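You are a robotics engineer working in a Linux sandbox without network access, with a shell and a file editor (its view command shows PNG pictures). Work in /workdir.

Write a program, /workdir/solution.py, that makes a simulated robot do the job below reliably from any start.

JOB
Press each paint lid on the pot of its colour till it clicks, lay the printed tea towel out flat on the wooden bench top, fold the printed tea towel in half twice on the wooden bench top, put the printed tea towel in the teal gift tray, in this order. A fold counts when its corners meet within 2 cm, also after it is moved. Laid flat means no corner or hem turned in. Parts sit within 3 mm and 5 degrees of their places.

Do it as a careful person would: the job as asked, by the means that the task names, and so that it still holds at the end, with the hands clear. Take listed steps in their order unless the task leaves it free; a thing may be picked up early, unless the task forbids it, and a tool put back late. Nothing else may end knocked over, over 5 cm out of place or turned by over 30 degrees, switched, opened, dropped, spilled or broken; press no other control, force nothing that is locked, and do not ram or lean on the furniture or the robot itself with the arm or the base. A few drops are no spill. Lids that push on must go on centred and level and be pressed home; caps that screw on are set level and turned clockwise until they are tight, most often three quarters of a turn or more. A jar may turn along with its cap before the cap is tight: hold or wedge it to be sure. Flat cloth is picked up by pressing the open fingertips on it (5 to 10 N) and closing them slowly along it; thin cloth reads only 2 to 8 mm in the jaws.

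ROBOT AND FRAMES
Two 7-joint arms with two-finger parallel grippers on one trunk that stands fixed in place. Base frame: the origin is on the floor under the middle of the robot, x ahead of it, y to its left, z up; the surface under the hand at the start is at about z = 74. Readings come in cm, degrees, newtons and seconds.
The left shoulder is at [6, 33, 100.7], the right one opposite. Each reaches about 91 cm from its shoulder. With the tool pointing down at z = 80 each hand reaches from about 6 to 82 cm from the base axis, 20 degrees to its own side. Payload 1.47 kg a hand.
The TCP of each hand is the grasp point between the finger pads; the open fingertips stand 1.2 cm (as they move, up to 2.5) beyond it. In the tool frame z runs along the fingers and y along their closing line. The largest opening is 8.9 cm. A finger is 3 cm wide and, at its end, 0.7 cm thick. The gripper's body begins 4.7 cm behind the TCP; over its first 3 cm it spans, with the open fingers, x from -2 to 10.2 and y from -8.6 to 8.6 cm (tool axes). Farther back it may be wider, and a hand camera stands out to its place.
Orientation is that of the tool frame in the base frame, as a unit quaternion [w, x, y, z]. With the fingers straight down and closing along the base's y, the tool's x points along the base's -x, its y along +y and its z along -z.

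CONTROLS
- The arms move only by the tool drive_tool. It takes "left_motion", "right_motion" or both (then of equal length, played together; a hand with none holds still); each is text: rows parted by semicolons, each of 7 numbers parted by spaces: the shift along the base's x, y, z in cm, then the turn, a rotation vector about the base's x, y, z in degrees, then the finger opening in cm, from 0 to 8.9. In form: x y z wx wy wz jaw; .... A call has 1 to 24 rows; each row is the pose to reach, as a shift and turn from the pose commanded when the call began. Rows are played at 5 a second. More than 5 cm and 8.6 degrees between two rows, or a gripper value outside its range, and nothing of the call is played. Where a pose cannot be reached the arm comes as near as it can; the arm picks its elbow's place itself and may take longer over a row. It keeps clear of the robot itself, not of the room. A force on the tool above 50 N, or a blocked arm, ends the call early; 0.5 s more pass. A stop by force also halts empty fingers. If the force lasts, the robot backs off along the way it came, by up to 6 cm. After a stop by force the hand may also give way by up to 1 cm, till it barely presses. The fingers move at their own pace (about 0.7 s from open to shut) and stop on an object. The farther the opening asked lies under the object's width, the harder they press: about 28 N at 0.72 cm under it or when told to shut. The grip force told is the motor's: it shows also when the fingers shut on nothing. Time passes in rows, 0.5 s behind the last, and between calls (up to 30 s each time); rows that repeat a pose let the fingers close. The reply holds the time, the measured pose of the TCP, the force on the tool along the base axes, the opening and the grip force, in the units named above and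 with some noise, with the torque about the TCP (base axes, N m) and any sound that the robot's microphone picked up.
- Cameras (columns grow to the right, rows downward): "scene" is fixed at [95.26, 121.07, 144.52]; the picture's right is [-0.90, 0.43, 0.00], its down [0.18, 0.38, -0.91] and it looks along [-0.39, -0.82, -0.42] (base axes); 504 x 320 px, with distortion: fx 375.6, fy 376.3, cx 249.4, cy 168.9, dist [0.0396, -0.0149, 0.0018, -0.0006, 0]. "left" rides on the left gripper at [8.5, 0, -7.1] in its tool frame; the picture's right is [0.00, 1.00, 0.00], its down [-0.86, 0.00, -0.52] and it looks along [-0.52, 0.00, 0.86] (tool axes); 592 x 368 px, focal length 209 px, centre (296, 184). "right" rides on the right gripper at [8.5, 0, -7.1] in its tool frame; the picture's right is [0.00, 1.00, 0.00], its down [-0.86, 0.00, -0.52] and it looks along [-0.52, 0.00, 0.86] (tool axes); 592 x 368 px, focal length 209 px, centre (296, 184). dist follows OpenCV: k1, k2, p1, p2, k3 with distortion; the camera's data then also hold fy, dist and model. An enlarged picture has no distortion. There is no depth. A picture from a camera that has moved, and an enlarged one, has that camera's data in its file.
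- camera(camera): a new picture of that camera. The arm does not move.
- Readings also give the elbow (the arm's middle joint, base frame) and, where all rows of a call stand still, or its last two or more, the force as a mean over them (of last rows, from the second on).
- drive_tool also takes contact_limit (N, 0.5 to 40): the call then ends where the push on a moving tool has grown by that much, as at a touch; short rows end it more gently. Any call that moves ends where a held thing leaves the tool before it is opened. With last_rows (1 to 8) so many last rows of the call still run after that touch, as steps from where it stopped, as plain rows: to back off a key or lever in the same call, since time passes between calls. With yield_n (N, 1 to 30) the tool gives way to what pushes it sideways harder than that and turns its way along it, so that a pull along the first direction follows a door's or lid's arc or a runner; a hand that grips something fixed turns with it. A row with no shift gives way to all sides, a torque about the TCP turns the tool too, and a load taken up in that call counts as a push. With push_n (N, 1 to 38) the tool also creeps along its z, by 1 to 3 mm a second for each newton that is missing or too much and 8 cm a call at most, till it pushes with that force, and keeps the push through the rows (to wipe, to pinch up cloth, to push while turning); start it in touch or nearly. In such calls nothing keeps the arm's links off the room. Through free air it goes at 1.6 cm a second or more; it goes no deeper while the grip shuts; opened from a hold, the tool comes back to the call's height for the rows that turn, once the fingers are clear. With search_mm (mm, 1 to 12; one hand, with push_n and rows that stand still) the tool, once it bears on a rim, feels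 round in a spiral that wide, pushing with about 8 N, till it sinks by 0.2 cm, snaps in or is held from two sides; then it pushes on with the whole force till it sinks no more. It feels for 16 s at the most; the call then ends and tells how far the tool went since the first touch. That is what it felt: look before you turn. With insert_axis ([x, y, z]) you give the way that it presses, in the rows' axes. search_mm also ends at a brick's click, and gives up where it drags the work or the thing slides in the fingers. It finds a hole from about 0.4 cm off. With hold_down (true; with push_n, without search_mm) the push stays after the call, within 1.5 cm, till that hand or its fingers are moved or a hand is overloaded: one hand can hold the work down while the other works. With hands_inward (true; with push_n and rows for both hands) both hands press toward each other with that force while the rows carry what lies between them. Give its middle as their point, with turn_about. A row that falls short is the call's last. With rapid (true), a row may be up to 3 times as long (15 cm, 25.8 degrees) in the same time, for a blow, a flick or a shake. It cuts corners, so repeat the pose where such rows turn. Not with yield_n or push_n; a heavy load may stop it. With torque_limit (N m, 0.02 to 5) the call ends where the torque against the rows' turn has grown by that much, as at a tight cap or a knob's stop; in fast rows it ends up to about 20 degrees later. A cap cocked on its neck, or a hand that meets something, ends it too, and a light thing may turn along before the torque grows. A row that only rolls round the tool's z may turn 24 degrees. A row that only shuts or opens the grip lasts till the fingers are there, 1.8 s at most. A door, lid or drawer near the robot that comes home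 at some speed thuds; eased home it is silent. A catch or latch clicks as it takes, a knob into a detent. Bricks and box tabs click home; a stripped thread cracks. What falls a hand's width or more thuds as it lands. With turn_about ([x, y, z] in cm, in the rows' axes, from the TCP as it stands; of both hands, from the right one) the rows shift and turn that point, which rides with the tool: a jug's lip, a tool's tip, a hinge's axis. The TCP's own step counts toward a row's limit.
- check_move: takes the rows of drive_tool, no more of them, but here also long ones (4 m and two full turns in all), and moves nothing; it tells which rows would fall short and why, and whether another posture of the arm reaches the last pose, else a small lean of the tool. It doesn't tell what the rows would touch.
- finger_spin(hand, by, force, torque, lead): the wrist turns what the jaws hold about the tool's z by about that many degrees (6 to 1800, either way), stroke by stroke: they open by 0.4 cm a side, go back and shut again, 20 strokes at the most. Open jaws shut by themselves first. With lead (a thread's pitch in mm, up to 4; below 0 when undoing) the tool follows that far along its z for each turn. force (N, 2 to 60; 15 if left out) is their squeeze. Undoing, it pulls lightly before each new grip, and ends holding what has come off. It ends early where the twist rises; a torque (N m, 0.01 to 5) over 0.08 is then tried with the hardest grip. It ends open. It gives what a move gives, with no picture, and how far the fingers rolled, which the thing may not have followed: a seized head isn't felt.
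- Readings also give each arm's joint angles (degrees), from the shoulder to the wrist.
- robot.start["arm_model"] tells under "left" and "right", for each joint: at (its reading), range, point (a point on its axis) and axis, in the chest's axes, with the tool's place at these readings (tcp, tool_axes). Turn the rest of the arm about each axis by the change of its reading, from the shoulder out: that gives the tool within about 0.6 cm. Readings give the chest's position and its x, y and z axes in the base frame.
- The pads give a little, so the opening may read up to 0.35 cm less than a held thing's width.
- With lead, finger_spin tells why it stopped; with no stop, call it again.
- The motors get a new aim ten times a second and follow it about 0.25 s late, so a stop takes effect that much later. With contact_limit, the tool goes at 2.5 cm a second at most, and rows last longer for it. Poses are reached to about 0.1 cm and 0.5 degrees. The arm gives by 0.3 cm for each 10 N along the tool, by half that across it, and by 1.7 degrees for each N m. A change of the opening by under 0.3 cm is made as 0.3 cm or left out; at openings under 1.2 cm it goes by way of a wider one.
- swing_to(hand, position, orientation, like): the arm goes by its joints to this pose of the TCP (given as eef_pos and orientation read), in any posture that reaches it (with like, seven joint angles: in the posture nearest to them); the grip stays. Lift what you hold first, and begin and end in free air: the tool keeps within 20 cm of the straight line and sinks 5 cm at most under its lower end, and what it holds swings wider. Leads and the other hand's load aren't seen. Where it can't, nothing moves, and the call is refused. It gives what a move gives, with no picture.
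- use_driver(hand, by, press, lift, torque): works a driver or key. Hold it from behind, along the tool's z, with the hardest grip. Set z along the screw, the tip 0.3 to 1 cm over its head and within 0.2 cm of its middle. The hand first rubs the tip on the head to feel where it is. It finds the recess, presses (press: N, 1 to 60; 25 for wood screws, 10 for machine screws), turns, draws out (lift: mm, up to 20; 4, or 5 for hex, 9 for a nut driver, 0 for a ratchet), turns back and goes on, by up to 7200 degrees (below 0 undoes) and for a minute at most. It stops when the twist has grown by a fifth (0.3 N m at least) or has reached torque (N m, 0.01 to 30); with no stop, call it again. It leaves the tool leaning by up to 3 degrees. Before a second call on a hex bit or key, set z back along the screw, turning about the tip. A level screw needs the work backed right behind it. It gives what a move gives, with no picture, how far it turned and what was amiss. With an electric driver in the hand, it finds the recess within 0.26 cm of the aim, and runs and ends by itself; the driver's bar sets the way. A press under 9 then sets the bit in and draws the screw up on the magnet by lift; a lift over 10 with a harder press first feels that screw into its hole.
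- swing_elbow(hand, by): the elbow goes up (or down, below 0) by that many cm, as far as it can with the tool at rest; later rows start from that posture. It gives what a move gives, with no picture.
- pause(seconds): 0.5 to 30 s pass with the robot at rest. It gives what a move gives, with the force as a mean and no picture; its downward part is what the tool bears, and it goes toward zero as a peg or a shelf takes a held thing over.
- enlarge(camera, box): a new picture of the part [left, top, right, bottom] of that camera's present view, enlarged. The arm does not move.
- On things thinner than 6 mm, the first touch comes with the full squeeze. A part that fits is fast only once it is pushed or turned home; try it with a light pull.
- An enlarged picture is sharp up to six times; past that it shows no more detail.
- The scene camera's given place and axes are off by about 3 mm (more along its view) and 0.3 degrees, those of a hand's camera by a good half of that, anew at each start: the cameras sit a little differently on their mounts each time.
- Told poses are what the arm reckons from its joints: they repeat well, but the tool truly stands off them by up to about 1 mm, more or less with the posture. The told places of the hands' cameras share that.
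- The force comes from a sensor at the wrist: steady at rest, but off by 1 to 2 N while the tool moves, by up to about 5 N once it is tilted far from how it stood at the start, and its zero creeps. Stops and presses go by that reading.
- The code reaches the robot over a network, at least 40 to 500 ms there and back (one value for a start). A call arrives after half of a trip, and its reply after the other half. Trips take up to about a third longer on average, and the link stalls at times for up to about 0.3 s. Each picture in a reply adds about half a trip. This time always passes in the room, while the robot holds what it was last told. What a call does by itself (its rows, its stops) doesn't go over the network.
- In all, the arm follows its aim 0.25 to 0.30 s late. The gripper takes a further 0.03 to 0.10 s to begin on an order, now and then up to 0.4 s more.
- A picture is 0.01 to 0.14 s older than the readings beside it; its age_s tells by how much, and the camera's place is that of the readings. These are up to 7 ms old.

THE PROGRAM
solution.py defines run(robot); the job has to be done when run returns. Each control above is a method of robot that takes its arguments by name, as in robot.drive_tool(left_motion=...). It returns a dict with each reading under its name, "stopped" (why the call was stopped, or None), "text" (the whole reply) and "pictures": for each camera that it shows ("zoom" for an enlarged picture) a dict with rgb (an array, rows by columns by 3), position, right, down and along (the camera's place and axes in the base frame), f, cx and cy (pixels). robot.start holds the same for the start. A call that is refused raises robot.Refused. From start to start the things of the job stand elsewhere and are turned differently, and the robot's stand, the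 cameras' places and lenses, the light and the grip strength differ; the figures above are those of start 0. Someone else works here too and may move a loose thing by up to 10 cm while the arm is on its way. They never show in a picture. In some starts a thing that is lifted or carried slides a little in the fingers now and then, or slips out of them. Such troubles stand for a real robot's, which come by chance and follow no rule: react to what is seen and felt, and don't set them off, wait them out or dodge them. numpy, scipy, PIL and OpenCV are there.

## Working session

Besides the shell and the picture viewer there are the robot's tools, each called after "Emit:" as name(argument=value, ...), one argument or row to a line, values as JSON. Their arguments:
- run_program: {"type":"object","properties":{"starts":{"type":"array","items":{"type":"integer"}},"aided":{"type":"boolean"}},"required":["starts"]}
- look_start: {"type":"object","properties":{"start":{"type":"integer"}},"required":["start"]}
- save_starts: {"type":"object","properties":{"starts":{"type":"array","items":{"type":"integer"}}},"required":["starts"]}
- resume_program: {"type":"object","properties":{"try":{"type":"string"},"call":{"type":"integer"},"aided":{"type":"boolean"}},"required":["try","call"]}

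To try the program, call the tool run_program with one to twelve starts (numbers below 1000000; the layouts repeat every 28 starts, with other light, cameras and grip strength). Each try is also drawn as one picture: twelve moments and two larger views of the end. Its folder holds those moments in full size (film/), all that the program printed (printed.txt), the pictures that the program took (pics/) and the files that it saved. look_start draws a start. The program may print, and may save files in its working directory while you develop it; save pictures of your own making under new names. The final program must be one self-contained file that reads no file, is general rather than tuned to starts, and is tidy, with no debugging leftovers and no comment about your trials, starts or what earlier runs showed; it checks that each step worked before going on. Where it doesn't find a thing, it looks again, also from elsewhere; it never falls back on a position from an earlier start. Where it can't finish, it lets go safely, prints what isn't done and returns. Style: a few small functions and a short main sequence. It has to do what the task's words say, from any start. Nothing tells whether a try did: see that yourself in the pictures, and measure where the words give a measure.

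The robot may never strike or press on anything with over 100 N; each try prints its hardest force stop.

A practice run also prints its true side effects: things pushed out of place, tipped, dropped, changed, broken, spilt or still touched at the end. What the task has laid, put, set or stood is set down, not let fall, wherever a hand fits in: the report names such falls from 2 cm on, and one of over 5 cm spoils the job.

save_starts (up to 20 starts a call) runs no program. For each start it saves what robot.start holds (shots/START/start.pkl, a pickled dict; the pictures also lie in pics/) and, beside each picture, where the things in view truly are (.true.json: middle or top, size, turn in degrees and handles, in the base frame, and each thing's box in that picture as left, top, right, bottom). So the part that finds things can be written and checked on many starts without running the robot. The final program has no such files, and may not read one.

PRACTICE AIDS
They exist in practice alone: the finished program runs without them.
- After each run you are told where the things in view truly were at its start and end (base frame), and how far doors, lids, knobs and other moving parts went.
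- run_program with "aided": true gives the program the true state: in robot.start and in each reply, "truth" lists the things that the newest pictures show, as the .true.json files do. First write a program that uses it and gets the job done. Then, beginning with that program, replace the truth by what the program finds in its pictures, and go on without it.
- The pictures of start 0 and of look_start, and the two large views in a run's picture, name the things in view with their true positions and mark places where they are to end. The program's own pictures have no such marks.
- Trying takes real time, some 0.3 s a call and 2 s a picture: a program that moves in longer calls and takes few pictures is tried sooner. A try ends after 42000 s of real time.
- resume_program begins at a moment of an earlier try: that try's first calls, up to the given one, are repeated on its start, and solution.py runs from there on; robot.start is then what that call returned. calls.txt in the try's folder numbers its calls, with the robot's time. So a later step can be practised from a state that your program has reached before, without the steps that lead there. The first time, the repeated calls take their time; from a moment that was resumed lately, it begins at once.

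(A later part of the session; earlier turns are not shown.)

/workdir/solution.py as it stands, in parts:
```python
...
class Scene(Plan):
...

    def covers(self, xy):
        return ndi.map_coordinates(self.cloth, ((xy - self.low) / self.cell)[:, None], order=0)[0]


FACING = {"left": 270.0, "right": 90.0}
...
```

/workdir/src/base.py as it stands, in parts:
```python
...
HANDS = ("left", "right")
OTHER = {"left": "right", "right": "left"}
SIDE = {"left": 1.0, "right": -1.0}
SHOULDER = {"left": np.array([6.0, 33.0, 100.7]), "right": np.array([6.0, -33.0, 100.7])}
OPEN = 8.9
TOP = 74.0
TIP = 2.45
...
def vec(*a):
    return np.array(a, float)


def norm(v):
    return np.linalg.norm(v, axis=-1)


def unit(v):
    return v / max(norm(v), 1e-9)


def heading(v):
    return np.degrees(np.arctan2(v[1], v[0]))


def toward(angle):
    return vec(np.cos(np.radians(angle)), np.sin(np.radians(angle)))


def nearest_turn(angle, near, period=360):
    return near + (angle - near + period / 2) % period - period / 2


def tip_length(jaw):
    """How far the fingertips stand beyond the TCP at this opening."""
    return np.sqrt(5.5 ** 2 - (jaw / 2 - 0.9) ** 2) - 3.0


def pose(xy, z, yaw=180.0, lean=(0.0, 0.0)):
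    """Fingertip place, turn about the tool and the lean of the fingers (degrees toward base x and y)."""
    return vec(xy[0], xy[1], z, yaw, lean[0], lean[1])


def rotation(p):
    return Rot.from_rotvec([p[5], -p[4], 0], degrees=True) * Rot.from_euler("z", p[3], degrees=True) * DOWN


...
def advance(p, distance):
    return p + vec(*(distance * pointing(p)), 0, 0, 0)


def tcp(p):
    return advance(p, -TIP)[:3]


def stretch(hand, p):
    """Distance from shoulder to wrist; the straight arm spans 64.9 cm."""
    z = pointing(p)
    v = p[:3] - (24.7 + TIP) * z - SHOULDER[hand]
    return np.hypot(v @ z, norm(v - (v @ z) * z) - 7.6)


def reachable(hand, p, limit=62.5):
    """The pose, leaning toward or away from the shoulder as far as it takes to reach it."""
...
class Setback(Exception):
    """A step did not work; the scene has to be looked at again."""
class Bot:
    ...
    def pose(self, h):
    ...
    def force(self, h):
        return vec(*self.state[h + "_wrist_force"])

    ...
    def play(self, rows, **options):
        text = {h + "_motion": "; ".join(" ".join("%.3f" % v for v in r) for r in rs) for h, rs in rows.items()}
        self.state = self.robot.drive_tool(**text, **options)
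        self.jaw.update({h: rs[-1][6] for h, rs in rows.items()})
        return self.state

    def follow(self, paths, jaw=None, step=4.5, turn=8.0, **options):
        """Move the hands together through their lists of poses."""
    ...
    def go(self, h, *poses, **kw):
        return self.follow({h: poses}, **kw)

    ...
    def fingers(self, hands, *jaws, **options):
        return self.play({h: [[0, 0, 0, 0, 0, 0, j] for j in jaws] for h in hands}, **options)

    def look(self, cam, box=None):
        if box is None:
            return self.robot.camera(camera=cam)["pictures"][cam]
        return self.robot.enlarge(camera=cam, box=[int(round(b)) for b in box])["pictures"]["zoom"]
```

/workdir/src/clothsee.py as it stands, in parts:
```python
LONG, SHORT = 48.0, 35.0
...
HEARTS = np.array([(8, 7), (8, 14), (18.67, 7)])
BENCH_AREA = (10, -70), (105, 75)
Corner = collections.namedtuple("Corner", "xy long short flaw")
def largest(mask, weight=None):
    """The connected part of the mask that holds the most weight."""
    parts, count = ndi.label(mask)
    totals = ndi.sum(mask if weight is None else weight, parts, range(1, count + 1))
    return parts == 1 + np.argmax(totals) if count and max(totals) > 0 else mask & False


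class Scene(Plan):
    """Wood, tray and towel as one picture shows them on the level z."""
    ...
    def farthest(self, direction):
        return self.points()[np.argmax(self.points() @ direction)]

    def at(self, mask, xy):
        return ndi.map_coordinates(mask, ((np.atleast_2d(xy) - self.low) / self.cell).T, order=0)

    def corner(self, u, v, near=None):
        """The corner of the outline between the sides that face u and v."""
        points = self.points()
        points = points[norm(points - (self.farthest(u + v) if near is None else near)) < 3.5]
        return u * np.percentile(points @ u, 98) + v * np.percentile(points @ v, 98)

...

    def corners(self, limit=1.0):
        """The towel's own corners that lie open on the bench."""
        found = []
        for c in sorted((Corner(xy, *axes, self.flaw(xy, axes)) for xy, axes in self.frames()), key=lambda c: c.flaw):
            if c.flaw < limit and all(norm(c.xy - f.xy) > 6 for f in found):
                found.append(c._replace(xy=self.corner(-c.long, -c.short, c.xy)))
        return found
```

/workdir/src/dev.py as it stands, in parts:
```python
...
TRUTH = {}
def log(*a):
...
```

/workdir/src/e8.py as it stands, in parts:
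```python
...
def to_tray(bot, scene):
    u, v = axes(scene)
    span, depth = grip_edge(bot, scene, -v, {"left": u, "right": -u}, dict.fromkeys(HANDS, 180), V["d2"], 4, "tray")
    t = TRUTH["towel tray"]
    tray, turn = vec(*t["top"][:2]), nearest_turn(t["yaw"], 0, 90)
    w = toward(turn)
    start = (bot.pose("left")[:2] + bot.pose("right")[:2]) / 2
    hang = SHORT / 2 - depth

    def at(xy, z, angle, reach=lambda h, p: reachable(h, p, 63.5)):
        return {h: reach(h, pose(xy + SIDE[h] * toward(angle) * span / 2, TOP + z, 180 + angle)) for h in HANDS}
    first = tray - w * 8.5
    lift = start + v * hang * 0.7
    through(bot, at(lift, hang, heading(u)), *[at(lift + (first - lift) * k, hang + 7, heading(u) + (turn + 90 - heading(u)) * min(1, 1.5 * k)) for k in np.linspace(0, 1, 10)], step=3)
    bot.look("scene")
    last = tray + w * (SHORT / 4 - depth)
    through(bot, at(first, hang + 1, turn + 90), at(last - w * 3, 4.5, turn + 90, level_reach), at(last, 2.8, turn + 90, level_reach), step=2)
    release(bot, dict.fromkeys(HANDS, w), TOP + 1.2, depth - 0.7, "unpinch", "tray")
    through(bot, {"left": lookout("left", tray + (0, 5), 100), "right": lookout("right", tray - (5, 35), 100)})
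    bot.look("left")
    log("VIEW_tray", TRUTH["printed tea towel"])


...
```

View /workdir/tmp/a.png

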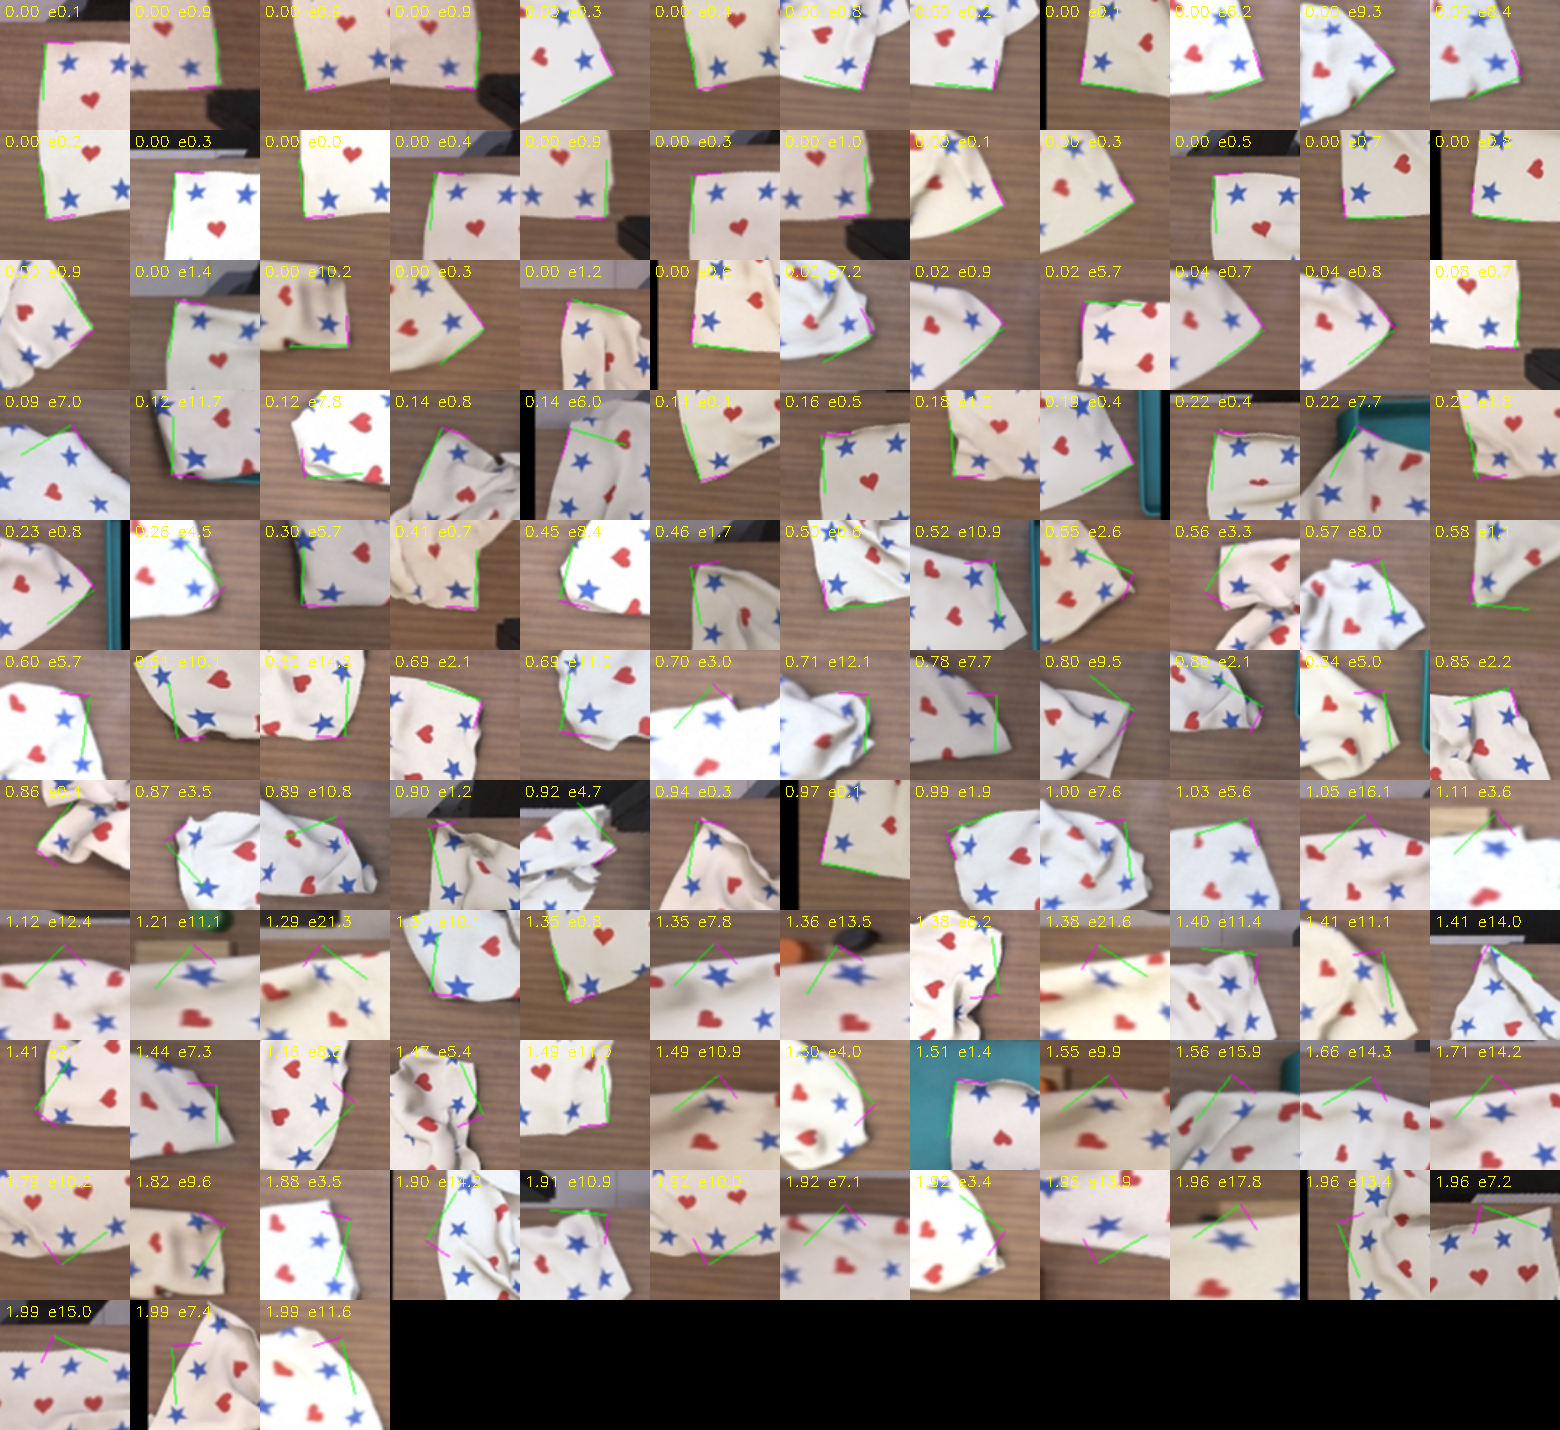

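```bash
cd /workdir && sed -i 's/def corners(self, limit=1.0)/def corners(self, limit=0.25)/' src/clothsee.py && python - <<'E'
s=open('src/clothsee.py').read()
s=s.replace('''    def at(self, mask, xy):''','''    def axis(self, near):
        """The way of the outline's sides that is nearest to this one."""
        return toward(nearest_turn(cv2.minAreaRect(np.float32(self.points()))[2], heading(near), 90))

    def at(self, mask, xy):''')
s+='''
    def lies_flat(self):
        corners = [c.xy for c in self.corners()]
        if len(corners) != 4:
            return False
        sides = sorted(itertools.combinations(corners, 2), key=lambda ends: norm(ends[0] - ends[1]))[:4]
        gaps = ndi.distance_transform_edt(~self.cloth) * self.cell
        return all(norm(a - b) > full - 2 and self.at(gaps, np.linspace(a, b)).max() < 1.6 for (a, b), full in zip(sides, (SHORT, SHORT, LONG, LONG)))
'''
open('src/clothsee.py','w').write(s)
E
cat > src/cloth.py <<'E'


X, Y = np.eye(2)
FACING = {"left": 270.0, "right": 90.0}
IN_FILE = {"left": 270.0, "right": 270.0}
BITE, GAP, HEM, INSET, LAYER = 3.0, 1.2, 2.4, 1.5, 0.13
SPAN = SHORT - 2 * INSET
Bite = collections.namedtuple("Bite", "xy out yaw")
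Edge = collections.namedtuple("Edge", "across side yaws insets layers length")
NEAR_EDGE = Edge(Y, -1, FACING, {"left": INSET, "right": INSET}, 1, LONG)
LEFT_EDGE = Edge(X, -1, IN_FILE, {"left": 1.8, "right": 4.0}, 2, SHORT)
RIGHT_EDGE = Edge(X, 1, IN_FILE, {"left": 2.0, "right": 4.0}, 4, SHORT / 2)
BITES = {1: (3.0, 3.0, 3.4), 2: (3.2, 4.0, 2.8), 4: (3.6, 4.6, 3.0)}
TILT = 1.0


def right_of(v):
    return vec(v[1], -v[0])


def raised(p, by):
    return p + vec(0, 0, by, 0, 0, 0)


def level_reach(hand, p):
    """The pose, leaning as far as it takes to reach it, but so that both fingertips stay on one level."""
    way = toward(p[3]) * np.sign(toward(p[3]) @ (p[:2] - SHOULDER[hand][:2]))
    p = p.copy()
    for _ in range(15):
        if stretch(hand, p) > 63.8:
            p += vec(0, 0, 0.04, 0, *(2 * way))
    return reachable(hand, p, 64.2)


def abreast(middle, height, span, yaws=FACING, across=Y, reach=reachable):
    """Poses for both hands; across points from the right one to the left one."""
    return {h: reach(h, pose(middle + SIDE[h] * across * span / 2, TOP + height, yaws[h] + heading(across) - 90)) for h in HANDS}


def over(hand, xy, height, yaw=180.0):
    return {hand: reachable(hand, pose(xy, TOP + height, yaw))}


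def carry(bot, *stations, **options):
    """Takes the hands through the stations and makes sure that they got there."""
    stopped = bot.follow({h: [s[h] for s in stations] for h in stations[0]}, **options)["stopped"]
    if stopped or any(norm(bot.pose(h)[:3] - p[:3]) > 2.5 for h, p in stations[-1].items()):
        raise Setback(stopped or "a hand fell short")


class Bench:
    """The bench's near edge, the tray, and the middle of the free lane to the right of it."""

    def __init__(self, bot):
        self.bot = bot
        for xy in ((48, 25), (40, 40), (55, 30), (45, 15)):
            self.post = over("left", xy, 42)
            carry(bot, self.post, jaw=OPEN)
            pic = bot.look("left")
            if self.find_tray(pic):
                break
        else:
            raise Setback("the tray is not to be seen")
        self.lane = np.clip(0, self.tray[1] - 45, self.tray[1] - 39)
        scene = Scene(pic, TOP, ((10, self.lane - 5), (60, self.lane + 22)))
        self.edge = np.percentile(scene.xy[np.argmax(ndi.binary_opening(scene.wood, iterations=3) | scene.cloth, 0), 0, 0], 50)

    def find_tray(self, *pics):
        """The tray is what shows teal both on the level of its rim and on that of its foot."""
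        levels = [(Scene(pic, TOP), Scene(pic, TOP + TRAY_HEIGHT)) for pic in pics]
        teal = ndi.binary_opening(np.any([foot.teal & rim.teal for foot, rim in levels], 0), iterations=2)
        if not teal.any():
            return False
        middle, size, angle = cv2.minAreaRect(np.float32(levels[0][0].xy[largest(ndi.binary_dilation(teal, iterations=20), teal) & teal]))
        log("TRAYSEEN", vec(*middle), vec(*size), angle, TRUTH.get("towel tray", {}).get("top"), TRUTH.get("towel tray", {}).get("yaw"))
        if abs(np.sort(size) - TRAY_SIZE).max() > 2.5:
            return False
        self.tray, self.tray_way = vec(*middle), toward(nearest_turn(angle + 90 * (size[1] > size[0]), 90, 180))
        return True

    def free(self, xy):
        """Whether fingers can come down there, clear of the bench's edge and the tray's walls."""
        beyond_wall = (abs((xy - self.tray) @ np.array([right_of(self.tray_way), self.tray_way]).T) - TRAY_SIZE / 2).max(-1)
        return (abs(beyond_wall) > 3.5) & (xy[..., 0] > self.edge + 1.5) & (xy[..., 1] > self.lane - 24)

    def see(self, hand, **options):
        return Scene(self.bot.look(hand), near_edge=self.edge, **options)

    def overview(self):
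        carry(self.bot, self.post | over("right", (self.edge + 27, self.lane - 8), 34, 90), jaw=OPEN)
        self.find_tray(self.bot.look("left"))
        return self.see("right")

    def corners_below(self, guesses, out, across, layers):
        """Each hand's close view of the corner under it."""
        return {h: self.see(h, z=TOP + 0.1 + LAYER * layers, area=(xy - 9, xy + 9), cell=0.1).corner(out, SIDE[h] * across) for h, xy in guesses.items()}


def pinch(bot, bench, bites, opening, thickness):
    """One fingertip holds the cloth down at the bite; the other comes from farther out, that much lower, and ploughs it up."""
    def at(h, jaw):
        xy, out, yaw = bites[h]
        p = level_reach(h, pose(xy + out * jaw / 2, TOP + 0.05 + (thickness * (1 - min(jaw, 3) / 6) or 0.3), yaw))
        p[4:] -= out * np.degrees(thickness / max(jaw, 3))
        return advance(p, TIP - tip_length(jaw))

    if not all(bench.free(at(h, opening)[:2]) for h in bites):
        raise Setback("no room for the fingers")
    carry(bot, *({h: reachable(h, raised(at(h, opening), z), 64.2) for h in bites} for z in (8, 3.5, 1.5)), jaw=opening)
    zero = {h: bot.force(h)[2] for h in bites}
    carry(bot, {h: at(h, opening) for h in bites}, step=0.4)
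    for _ in range(4):
        press = {h: bot.force(h)[2] - zero[h] for h in bites}
        give = {h: vec(0, 0, np.clip((press[h] - 7) / 33, -0.25, 0.6)) for h in bites}
        if min(press.values()) > 1.5:
            break
        bot.play({h: [[*give[h], 0, 0, 0, opening]] for h in bites})
    log("PRESS", press, [bot.state[h + "_ft_torque"] for h in bites])
    if thickness > 0.2:
        zoom(bot, bites, "open")
    bot.play({h: [[*(tcp(at(h, jaw)) - tcp(at(h, opening)) + give[h]), *(rotation(at(h, jaw)) * rotation(at(h, opening)).inv()).as_rotvec(degrees=True), jaw]
                  for jaw in (*np.arange(opening, 1.3, -0.5), 0)] for h in bites})
    carry(bot, {h: level_reach(h, pose(b.xy, TOP + 2.7 + thickness, b.yaw)) for h, b in bites.items()}, step=1.5)
    return all(bot.width(h) > 0.08 for h in bites)


def release(bot, outs):
    """Opens outward only, so that the hem between the fingers falls flat, and lifts the hands."""
    rows = {}
    for h, out in outs.items():
        way, back = rotation(bot.pose(h)).apply([[0, 1, 0], [0, 0, -1]])
        way *= np.sign(way[:2] @ out)
        rows[h] = [[*(way * jaw / 2 + back * rise), 0, 0, 0, jaw] for jaw, rise in ((1.3, 0), (2, 0), (2.7, 0), (3.4, 0), (3.4, 0.2), (3.4, 2), (3.4, 6))]
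    bot.play(rows)


def grip_spots(bench, scene, hand):
    points = scene.xy[ndi.distance_transform_edt(scene.cloth) * scene.cell > 2.6]
    return points[bench.free(points) & (abs(norm(points - SHOULDER[hand][:2]) - 49) < 29) & (SIDE[hand] * (points[:, 1] - bench.lane) > -20)]


def take_anywhere(bot, bench, scene, hand, away_from):
    """Pinches the top layer as far from that point as the hand can."""
    spots = grip_spots(bench, scene, hand)
    if not len(spots):
        raise Setback("the towel is out of reach")
    spot = spots[np.argmax(norm(spots - away_from))]
    yaw = heading(spot - SHOULDER[hand][:2]) + 180
    if stretch(hand, pose(spot, TOP + 3)) < 63.8:
        yaw = nearest_turn(heading(spot - away_from) + 90, 180, 180)
    for opening in (4.0, 5.5):
        if pinch(bot, bench, {hand: Bite(spot - toward(yaw + 90) * opening / 2, toward(yaw + 90), yaw)}, opening, 0):
            return
    raise Setback("the fingers did not get the towel")


def take_corner(bot, bench, hand, corner):
    """Returns the hand's turn at which the short edge will run toward the other hand."""
    yaw = nearest_turn(heading(corner.short), 180, 180)
    if not pinch(bot, bench, {hand: Bite(corner.xy + corner.short * INSET + corner.long * BITE, -corner.long, yaw)}, BITE + GAP, LAYER):
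        raise Setback("the fingers did not get the corner")
    zoom(bot, [hand], "corner")
    return FACING[hand if toward(yaw) @ corner.short > 0 else OTHER[hand]]


def drop_end(bot, hand):
    carry(bot, over(hand, bot.pose(hand), 2.5), step=3)
    release(bot, {hand: 0 * X})


def fetch(bot, bench):
    """The left hand brings the towel into the lane. Returns the right hand's view of it and where it was let go."""
    for offset in (8, -12, 24):
        carry(bot, over("left", bench.tray + (15, offset), 30, 270) | over("right", (bench.edge + 22, bench.lane - 32), 30, 90))
        scene = bench.see("left", z=TOP + 2)
        if len(grip_spots(bench, scene, "left")):
            break
    take_anywhere(bot, bench, scene, "left", scene.points().mean(0) + (10, 10))
    end = vec(bench.edge + 50, bench.lane + 22)
    carry(bot, over("left", bot.pose("left")[:2] - (4, 4), 36), over("left", (bench.edge + 5, bench.lane + 2), 46))
    carry(bot, over("left", end, 8), step=3.5)
    drop_end(bot, "left")
    carry(bot, bench.post | over("right", (bench.edge + 20, bench.lane + 3), 23, 90), jaw=OPEN)
    scene = bench.see("right")
    log("FETCHED", TW())
    return scene, end


def take_diagonal(bot, bench, scene):
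    """The right hand drags the towel up over the bench's edge; its last point is a corner, which the left hand takes once it is the opposite one."""
    scene, end = (scene, scene.points().mean(0)) if len(grip_spots(bench, scene, "right")) else fetch(bot, bench)
    start = vec(bench.edge - 5, min(bench.lane + 10, 0))
    for attempt in range(5):
        take_anywhere(bot, bench, scene, "right", end)
        end = vec(bench.edge + 57, bench.lane - 13)
        carry(bot, over("right", bot.pose("right"), 30), over("right", start, 58))
        carry(bot, over("right", start, 44), over("right", (start + end) / 2, 20), over("right", end, 8), step=3.8)
        carry(bot, over("left", start + (17, 0), 23, 270), jaw=OPEN)
        scene = bench.see("left")
        tip = scene.farthest(start - end)
        corners = [c for c in scene.corners() if norm(c.xy - end) > 45]
        log("TIP", attempt, norm(tip - end), [(np.round(c.xy, 1).tolist(), round(c.flaw, 2)) for c in scene.corners(1)], bot.width("right"), DIST(bot.pose("right")), DIST(vec(*tip, TOP)))
        if attempt > 1 and norm(tip - end) > 45:
            corners.append(Corner(tip - right_of(unit(end - tip)) * INSET, unit(end - tip), right_of(unit(end - tip)), 1))
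        if corners:
            return take_corner(bot, bench, "left", corners[0])
        drop_end(bot, "right")
        carry(bot, bench.post | over("right", end - (25, 0), 16))
    raise Setback("no two opposite corners found")


def take_short_edge(bot, bench, scene):
    """Laid down by its diagonal the towel shows its other corners; the right hand changes to the one next to the left hand."""
    yaws = {"left": take_diagonal(bot, bench, scene), "right": 90.0}
    span, y, near = norm(bot.pose("left")[:3] - bot.pose("right")[:3]), bench.lane - 3, max(bench.edge + 4, 29)
    carry(bot, abreast(vec(near + 22, y), 33, span, yaws))
    carry(bot, *(abreast(vec(near + x, y), z, span, yaws) for x, z in ((33, 32), (6, 7), (0, 4.5))), step=4)
    release(bot, {"right": 0 * X})
    hold = bot.pose("left")[:2]
    carry(bot, over("right", hold + (24, -19), 24, 90), jaw=OPEN)
    scene = bench.see("right")
    points = scene.points()[norm(scene.points() - hold) < SHORT + 2]
    ear = points[np.argmax(points @ toward(15))]
    short = unit(hold - ear)
    log("EARS", ear, norm(hold - ear), [(np.round(c.xy, 1).tolist(), round(c.flaw, 2), round(heading(c.short) - heading(short))) for c in scene.corners(1)], DIST(bot.pose("left")), DIST(vec(*ear, TOP)))
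    seen = [c for c in scene.corners() if norm(c.xy - ear) < 4 and c.short @ short > 0.8]
    take_corner(bot, bench, "right", seen[0] if seen else Corner(ear, -right_of(short), short, 1))
    return yaws, SPAN


def take_edge(bot, bench, scene, edge):
    """Lifts all layers of that edge by its two ends. Returns how far apart the hands are."""
    across = scene.axis(edge.across)
    out = edge.side * right_of(across)
    ends = {h: scene.corner(out, SIDE[h] * across) for h in HANDS}

    def bites(depth):
        return {h: Bite(ends[h] - SIDE[h] * across * edge.insets[h] - out * depth, out, edge.yaws[h] + heading(across) - 90) for h in HANDS}

    def above(depth, height):
        return {h: level_reach(h, pose(b.xy, TOP + height, b.yaw)) for h, b in bites(depth).items()}

    for depth in BITES[edge.layers]:
        carry(bot, above(depth, 10), jaw=OPEN)
        ends = bench.corners_below(ends, out, across, edge.layers)
        across = unit(ends["left"] - ends["right"])
        out = edge.side * right_of(across)
        log("ENDS", edge.layers, depth, *ends.values(), TW())
        if across @ edge.across < 0.85 or norm(ends["left"] - ends["right"]) < 21:
            raise Setback("the edge is out of shape")
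        held = pinch(bot, bench, bites(depth), depth + GAP, LAYER * edge.layers * (TILT if edge.layers > 1 else 1))
        zoom(bot, HANDS, "up%d" % edge.layers)
        if held and edge.layers > 1:
            carry(bot, above(depth + 3, 7), step=2.5)
            held = not any(bench.see(h, area=(b.xy - 12, b.xy + 12)).covers(b.xy) for h, b in bites(1.8).items())
        log("HELD", edge.layers, held, *[bot.width(h) for h in HANDS], TW())
        if held:
            return norm(bites(0)["left"].xy - bites(0)["right"].xy)
        carry(bot, above(depth - 0.6, 1.5), above(depth - 0.6, 0.25 + LAYER * edge.layers), step=1.5)
        release(bot, dict.fromkeys(HANDS, out))
    raise Setback("the fingers did not get the whole edge")


def lay_edge(bot, middle, height, span, yaws, across, out):
    """Brings the held edge down there, moving outward, and lets it go."""
    carry(bot, *(abreast(middle - out * (HEM + back), height + 0.25 + rise, span, yaws, across, level_reach) for back, rise in ((2, 3), (0, 1.2), (0, 0.4), (0, 0))), step=2.5)
    release(bot, dict.fromkeys(HANDS, out))


def comb_out(bot, bench, yaws, span):
    """Hangs the towel in front of the bench and draws it up over the edge, away from the robot."""
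    x, y = bench.edge, bench.lane
    far = max(x + 4, 27) + LONG
    carry(bot, abreast(vec(x + 8, y + 2), 26, span - 1, yaws), abreast(vec(x - 5, y), LONG + 2, span, yaws))
    bot.look("scene"); log("HANG", TW())
    carry(bot, *(abreast(vec(a, y), z, span, yaws) for a, z in ((x - 5, LONG - 10), (x + 26, 7), (far - 8, 4))), step=3.8)
    lay_edge(bot, vec(far, y), 0.5, span, yaws, Y, X)


def swing_out(bot, bench, yaws, span):
    """Swings the hanging towel's tail away from the robot and lays the rest down toward it."""
    x, y = max(bench.edge + 3, 26), bench.lane
    far = abreast(vec(x + 42, y), LONG, span, yaws)
    carry(bot, abreast(vec(x + 12, y), 28, span, yaws), {h: p - vec(13, 0, -1, 0, 0, 0) for h, p in far.items()})
    carry(bot, far, abreast(vec(x + 14, y), 9, span, yaws), abreast(vec(x + 8, y), 4, span, yaws))
    lay_edge(bot, vec(x, y), LAYER, span, yaws, Y, -X)


def flatten(bot, bench):
    combed = False
    for turn in range(8):
        scene = bench.overview()
        near = [c for c in scene.corners(0.6) if c.long[0] > 0.85 and abs(c.xy[1] - bench.lane + c.short[1] * SHORT / 2) < 9]
        log("VIEW_flat", turn, scene.lies_flat(), len(near), scene.cloth.sum() * 0.04 / 1680, [(np.round(c.xy, 1).tolist(), round(c.flaw, 2)) for c in scene.corners(1)], TW())
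        if scene.lies_flat() or GOOD_ENOUGH(turn):
            return scene
        if len(near) == 2:
            take_edge(bot, bench, scene, NEAR_EDGE)
            (swing_out if combed else comb_out)(bot, bench, FACING, SPAN)
            combed = not combed
        else:
            comb_out(bot, bench, *take_short_edge(bot, bench, scene))
            combed = True
    raise Setback("the towel does not lie flat")


def fold(bot, bench, scene, edge, farthest):
    """Turns the edge over onto the opposite one, having drawn that back to the farthest place that suits."""
    across = scene.axis(edge.across)
    way = right_of(across)
    tails = {h: scene.corner(way, SIDE[h] * across) for h in HANDS}
    span = take_edge(bot, bench, scene, edge)
    span = SPAN if edge.layers == 1 else span
    drag = way * max(0, (tails["left"] + tails["right"]) @ edge_way(edge) / 2 - farthest)
    tails = {h: xy - drag for h, xy in tails.items()}
    high = edge.length / 2 - BITE

    def goal():
        return np.mean([tails[h] - SIDE[h] * across * edge.insets[h] for h in HANDS], 0)

    arc = (edge.length / 2 + (0.45 * high if drag.any() else 1), high), (edge.length / 2 - 2, high - 1.5), (HEM + 6, 7)
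    carry(bot, *(abreast(goal() - way * back, height, span, edge.yaws, across) for back, height in arc), step=3)
    seen = bench.corners_below(tails, way, across, edge.layers)
    log("TAILS", edge.layers, *tails.values(), *seen.values(), span, TW())
    if abs(norm(seen["left"] - seen["right"]) - norm(tails["left"] - tails["right"])) > 4:
        raise Setback("the lower half is out of shape")
    tails, across = seen, unit(seen["left"] - seen["right"])
    lay_edge(bot, goal(), 2 * LAYER * edge.layers, span, edge.yaws, across, right_of(across))
    carry(bot, abreast(goal() - way * HEM, 10, span, edge.yaws, across), jaw=OPEN)
    after = bench.corners_below(tails, way, across, 2 * edge.layers)
    log("LAID", edge.layers, *after.values(), TW())
    scene = bench.overview()
    log("VIEW_fold", edge.layers, cv2.minAreaRect(np.float32(scene.points())), TW())
    return scene


def edge_way(edge):
    return right_of(edge.across)


def put_in_tray(bot, bench, scene):
    span = take_edge(bot, bench, scene, RIGHT_EDGE)
    left, right = (bot.pose(h)[:2] for h in HANDS)
    width, angle = SHORT / 2, heading(left - right)
    lift = (left + right) / 2 + toward(angle + 90) * 7

    def in_tray(ahead):
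        return bench.tray + right_of(bench.tray_way) * (ahead - 0.6) + bench.tray_way * 0.5

    turn = heading(bench.tray_way) - angle
    carry(bot, abreast(lift, width - 2, span, IN_FILE, toward(angle)),
          *(abreast(lift + (in_tray(-width / 2) - lift) * k, width + 4, span, IN_FILE, toward(angle + turn * min(1, 1.5 * k))) for k in np.linspace(0, 1, 10)), step=4)
    log("TRAYAGAIN", bench.find_tray(bot.look("left"), bot.look("right")), TW())
    bot.look("scene")
    carry(bot, *(abreast(in_tray(ahead), height, span, IN_FILE, bench.tray_way) for ahead, height in ((-width / 2, width + 3), (1 - width / 2, width - 2), (width / 2 - 6, 5))), step=2.5)
    lay_edge(bot, in_tray(width / 2), 0.4 + 4 * LAYER, span, IN_FILE, bench.tray_way, right_of(bench.tray_way))
    carry(bot, over("left", bench.tray + (0, 2), 24, 270) | over("right", (bench.edge + 15, bench.lane - 5), 24, 270), jaw=OPEN)
    scene = bench.see("left", z=TOP + 1)
    log("VIEW_tray", cv2.minAreaRect(np.float32(scene.points())), TW())


def let_go(bot, bench):
    """Lays down in the lane whatever the hands still hold."""
    if any(bot.jaw[h] == 0 and bot.width(h) > 0.08 for h in HANDS):
        span = np.clip(norm(bot.pose("left")[:3] - bot.pose("right")[:3]), 18, 30)
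        bot.follow({h: [reachable(h, raised(bot.pose(h), max(0, TOP + 14 - bot.pose(h)[2])))] for h in HANDS})
        for ahead, height in ((10, 40), (30, 4)):
            bot.follow({h: [p] for h, p in abreast(vec(bench.edge + ahead, bench.lane + 3), height, span).items()})
    bot.fingers(HANDS, 4)
    bot.follow({h: [reachable(h, raised(bot.pose(h), max(0, TOP + 14 - bot.pose(h)[2])))] for h in HANDS})


def pack_towel(bot, bench):
    scene = flatten(bot, bench)
    scene = fold(bot, bench, scene, NEAR_EDGE, max(bench.edge + 3, 32) + LONG / 2)
    scene = fold(bot, bench, scene, LEFT_EDGE, max(17, 19.5 + SHORT / 2 - bench.tray[1]))
    put_in_tray(bot, bench, scene)
E
python - <<'E'
s=open('/workdir/src/clothsee.py').read()
s=s.replace("BENCH_AREA =","TRAY_SIZE, TRAY_HEIGHT = vec(22.5, 30), 3.5\nBENCH_AREA =")
s=s.replace('''    def corner(self, u, v''','''    def covers(self, xy):
        return self.cloth[norm(self.xy - xy) < 1].mean() > 0.5

    def corner(self, u, v''')
open('/workdir/src/clothsee.py','w').write(s)
E
cat > src/devcloth.py <<'E'


def TW():
    t = TRUTH.get("printed tea towel", {})
    return "TW %s %s top %s" % (t.get("own_corners"), t.get("lies_open"), t.get("top_z"))


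def DIST(p):
    return norm(np.array(TRUTH.get("printed tea towel", {}).get("own_corners", [[0, 0, 0]])) - p[:3]).round(1)


def zoom(bot, hands, tag):
    for h in hands:
        bot.look(h, (166, 130, 426, 292))
    log("Z_" + tag, *[bot.width(h) for h in hands])


def GOOD_ENOUGH(turn):
    return turn >= 3 and TRUTH.get("printed tea towel", {}).get("lies_open", 0) >= 0.93
E
```

```text
(no output)
```

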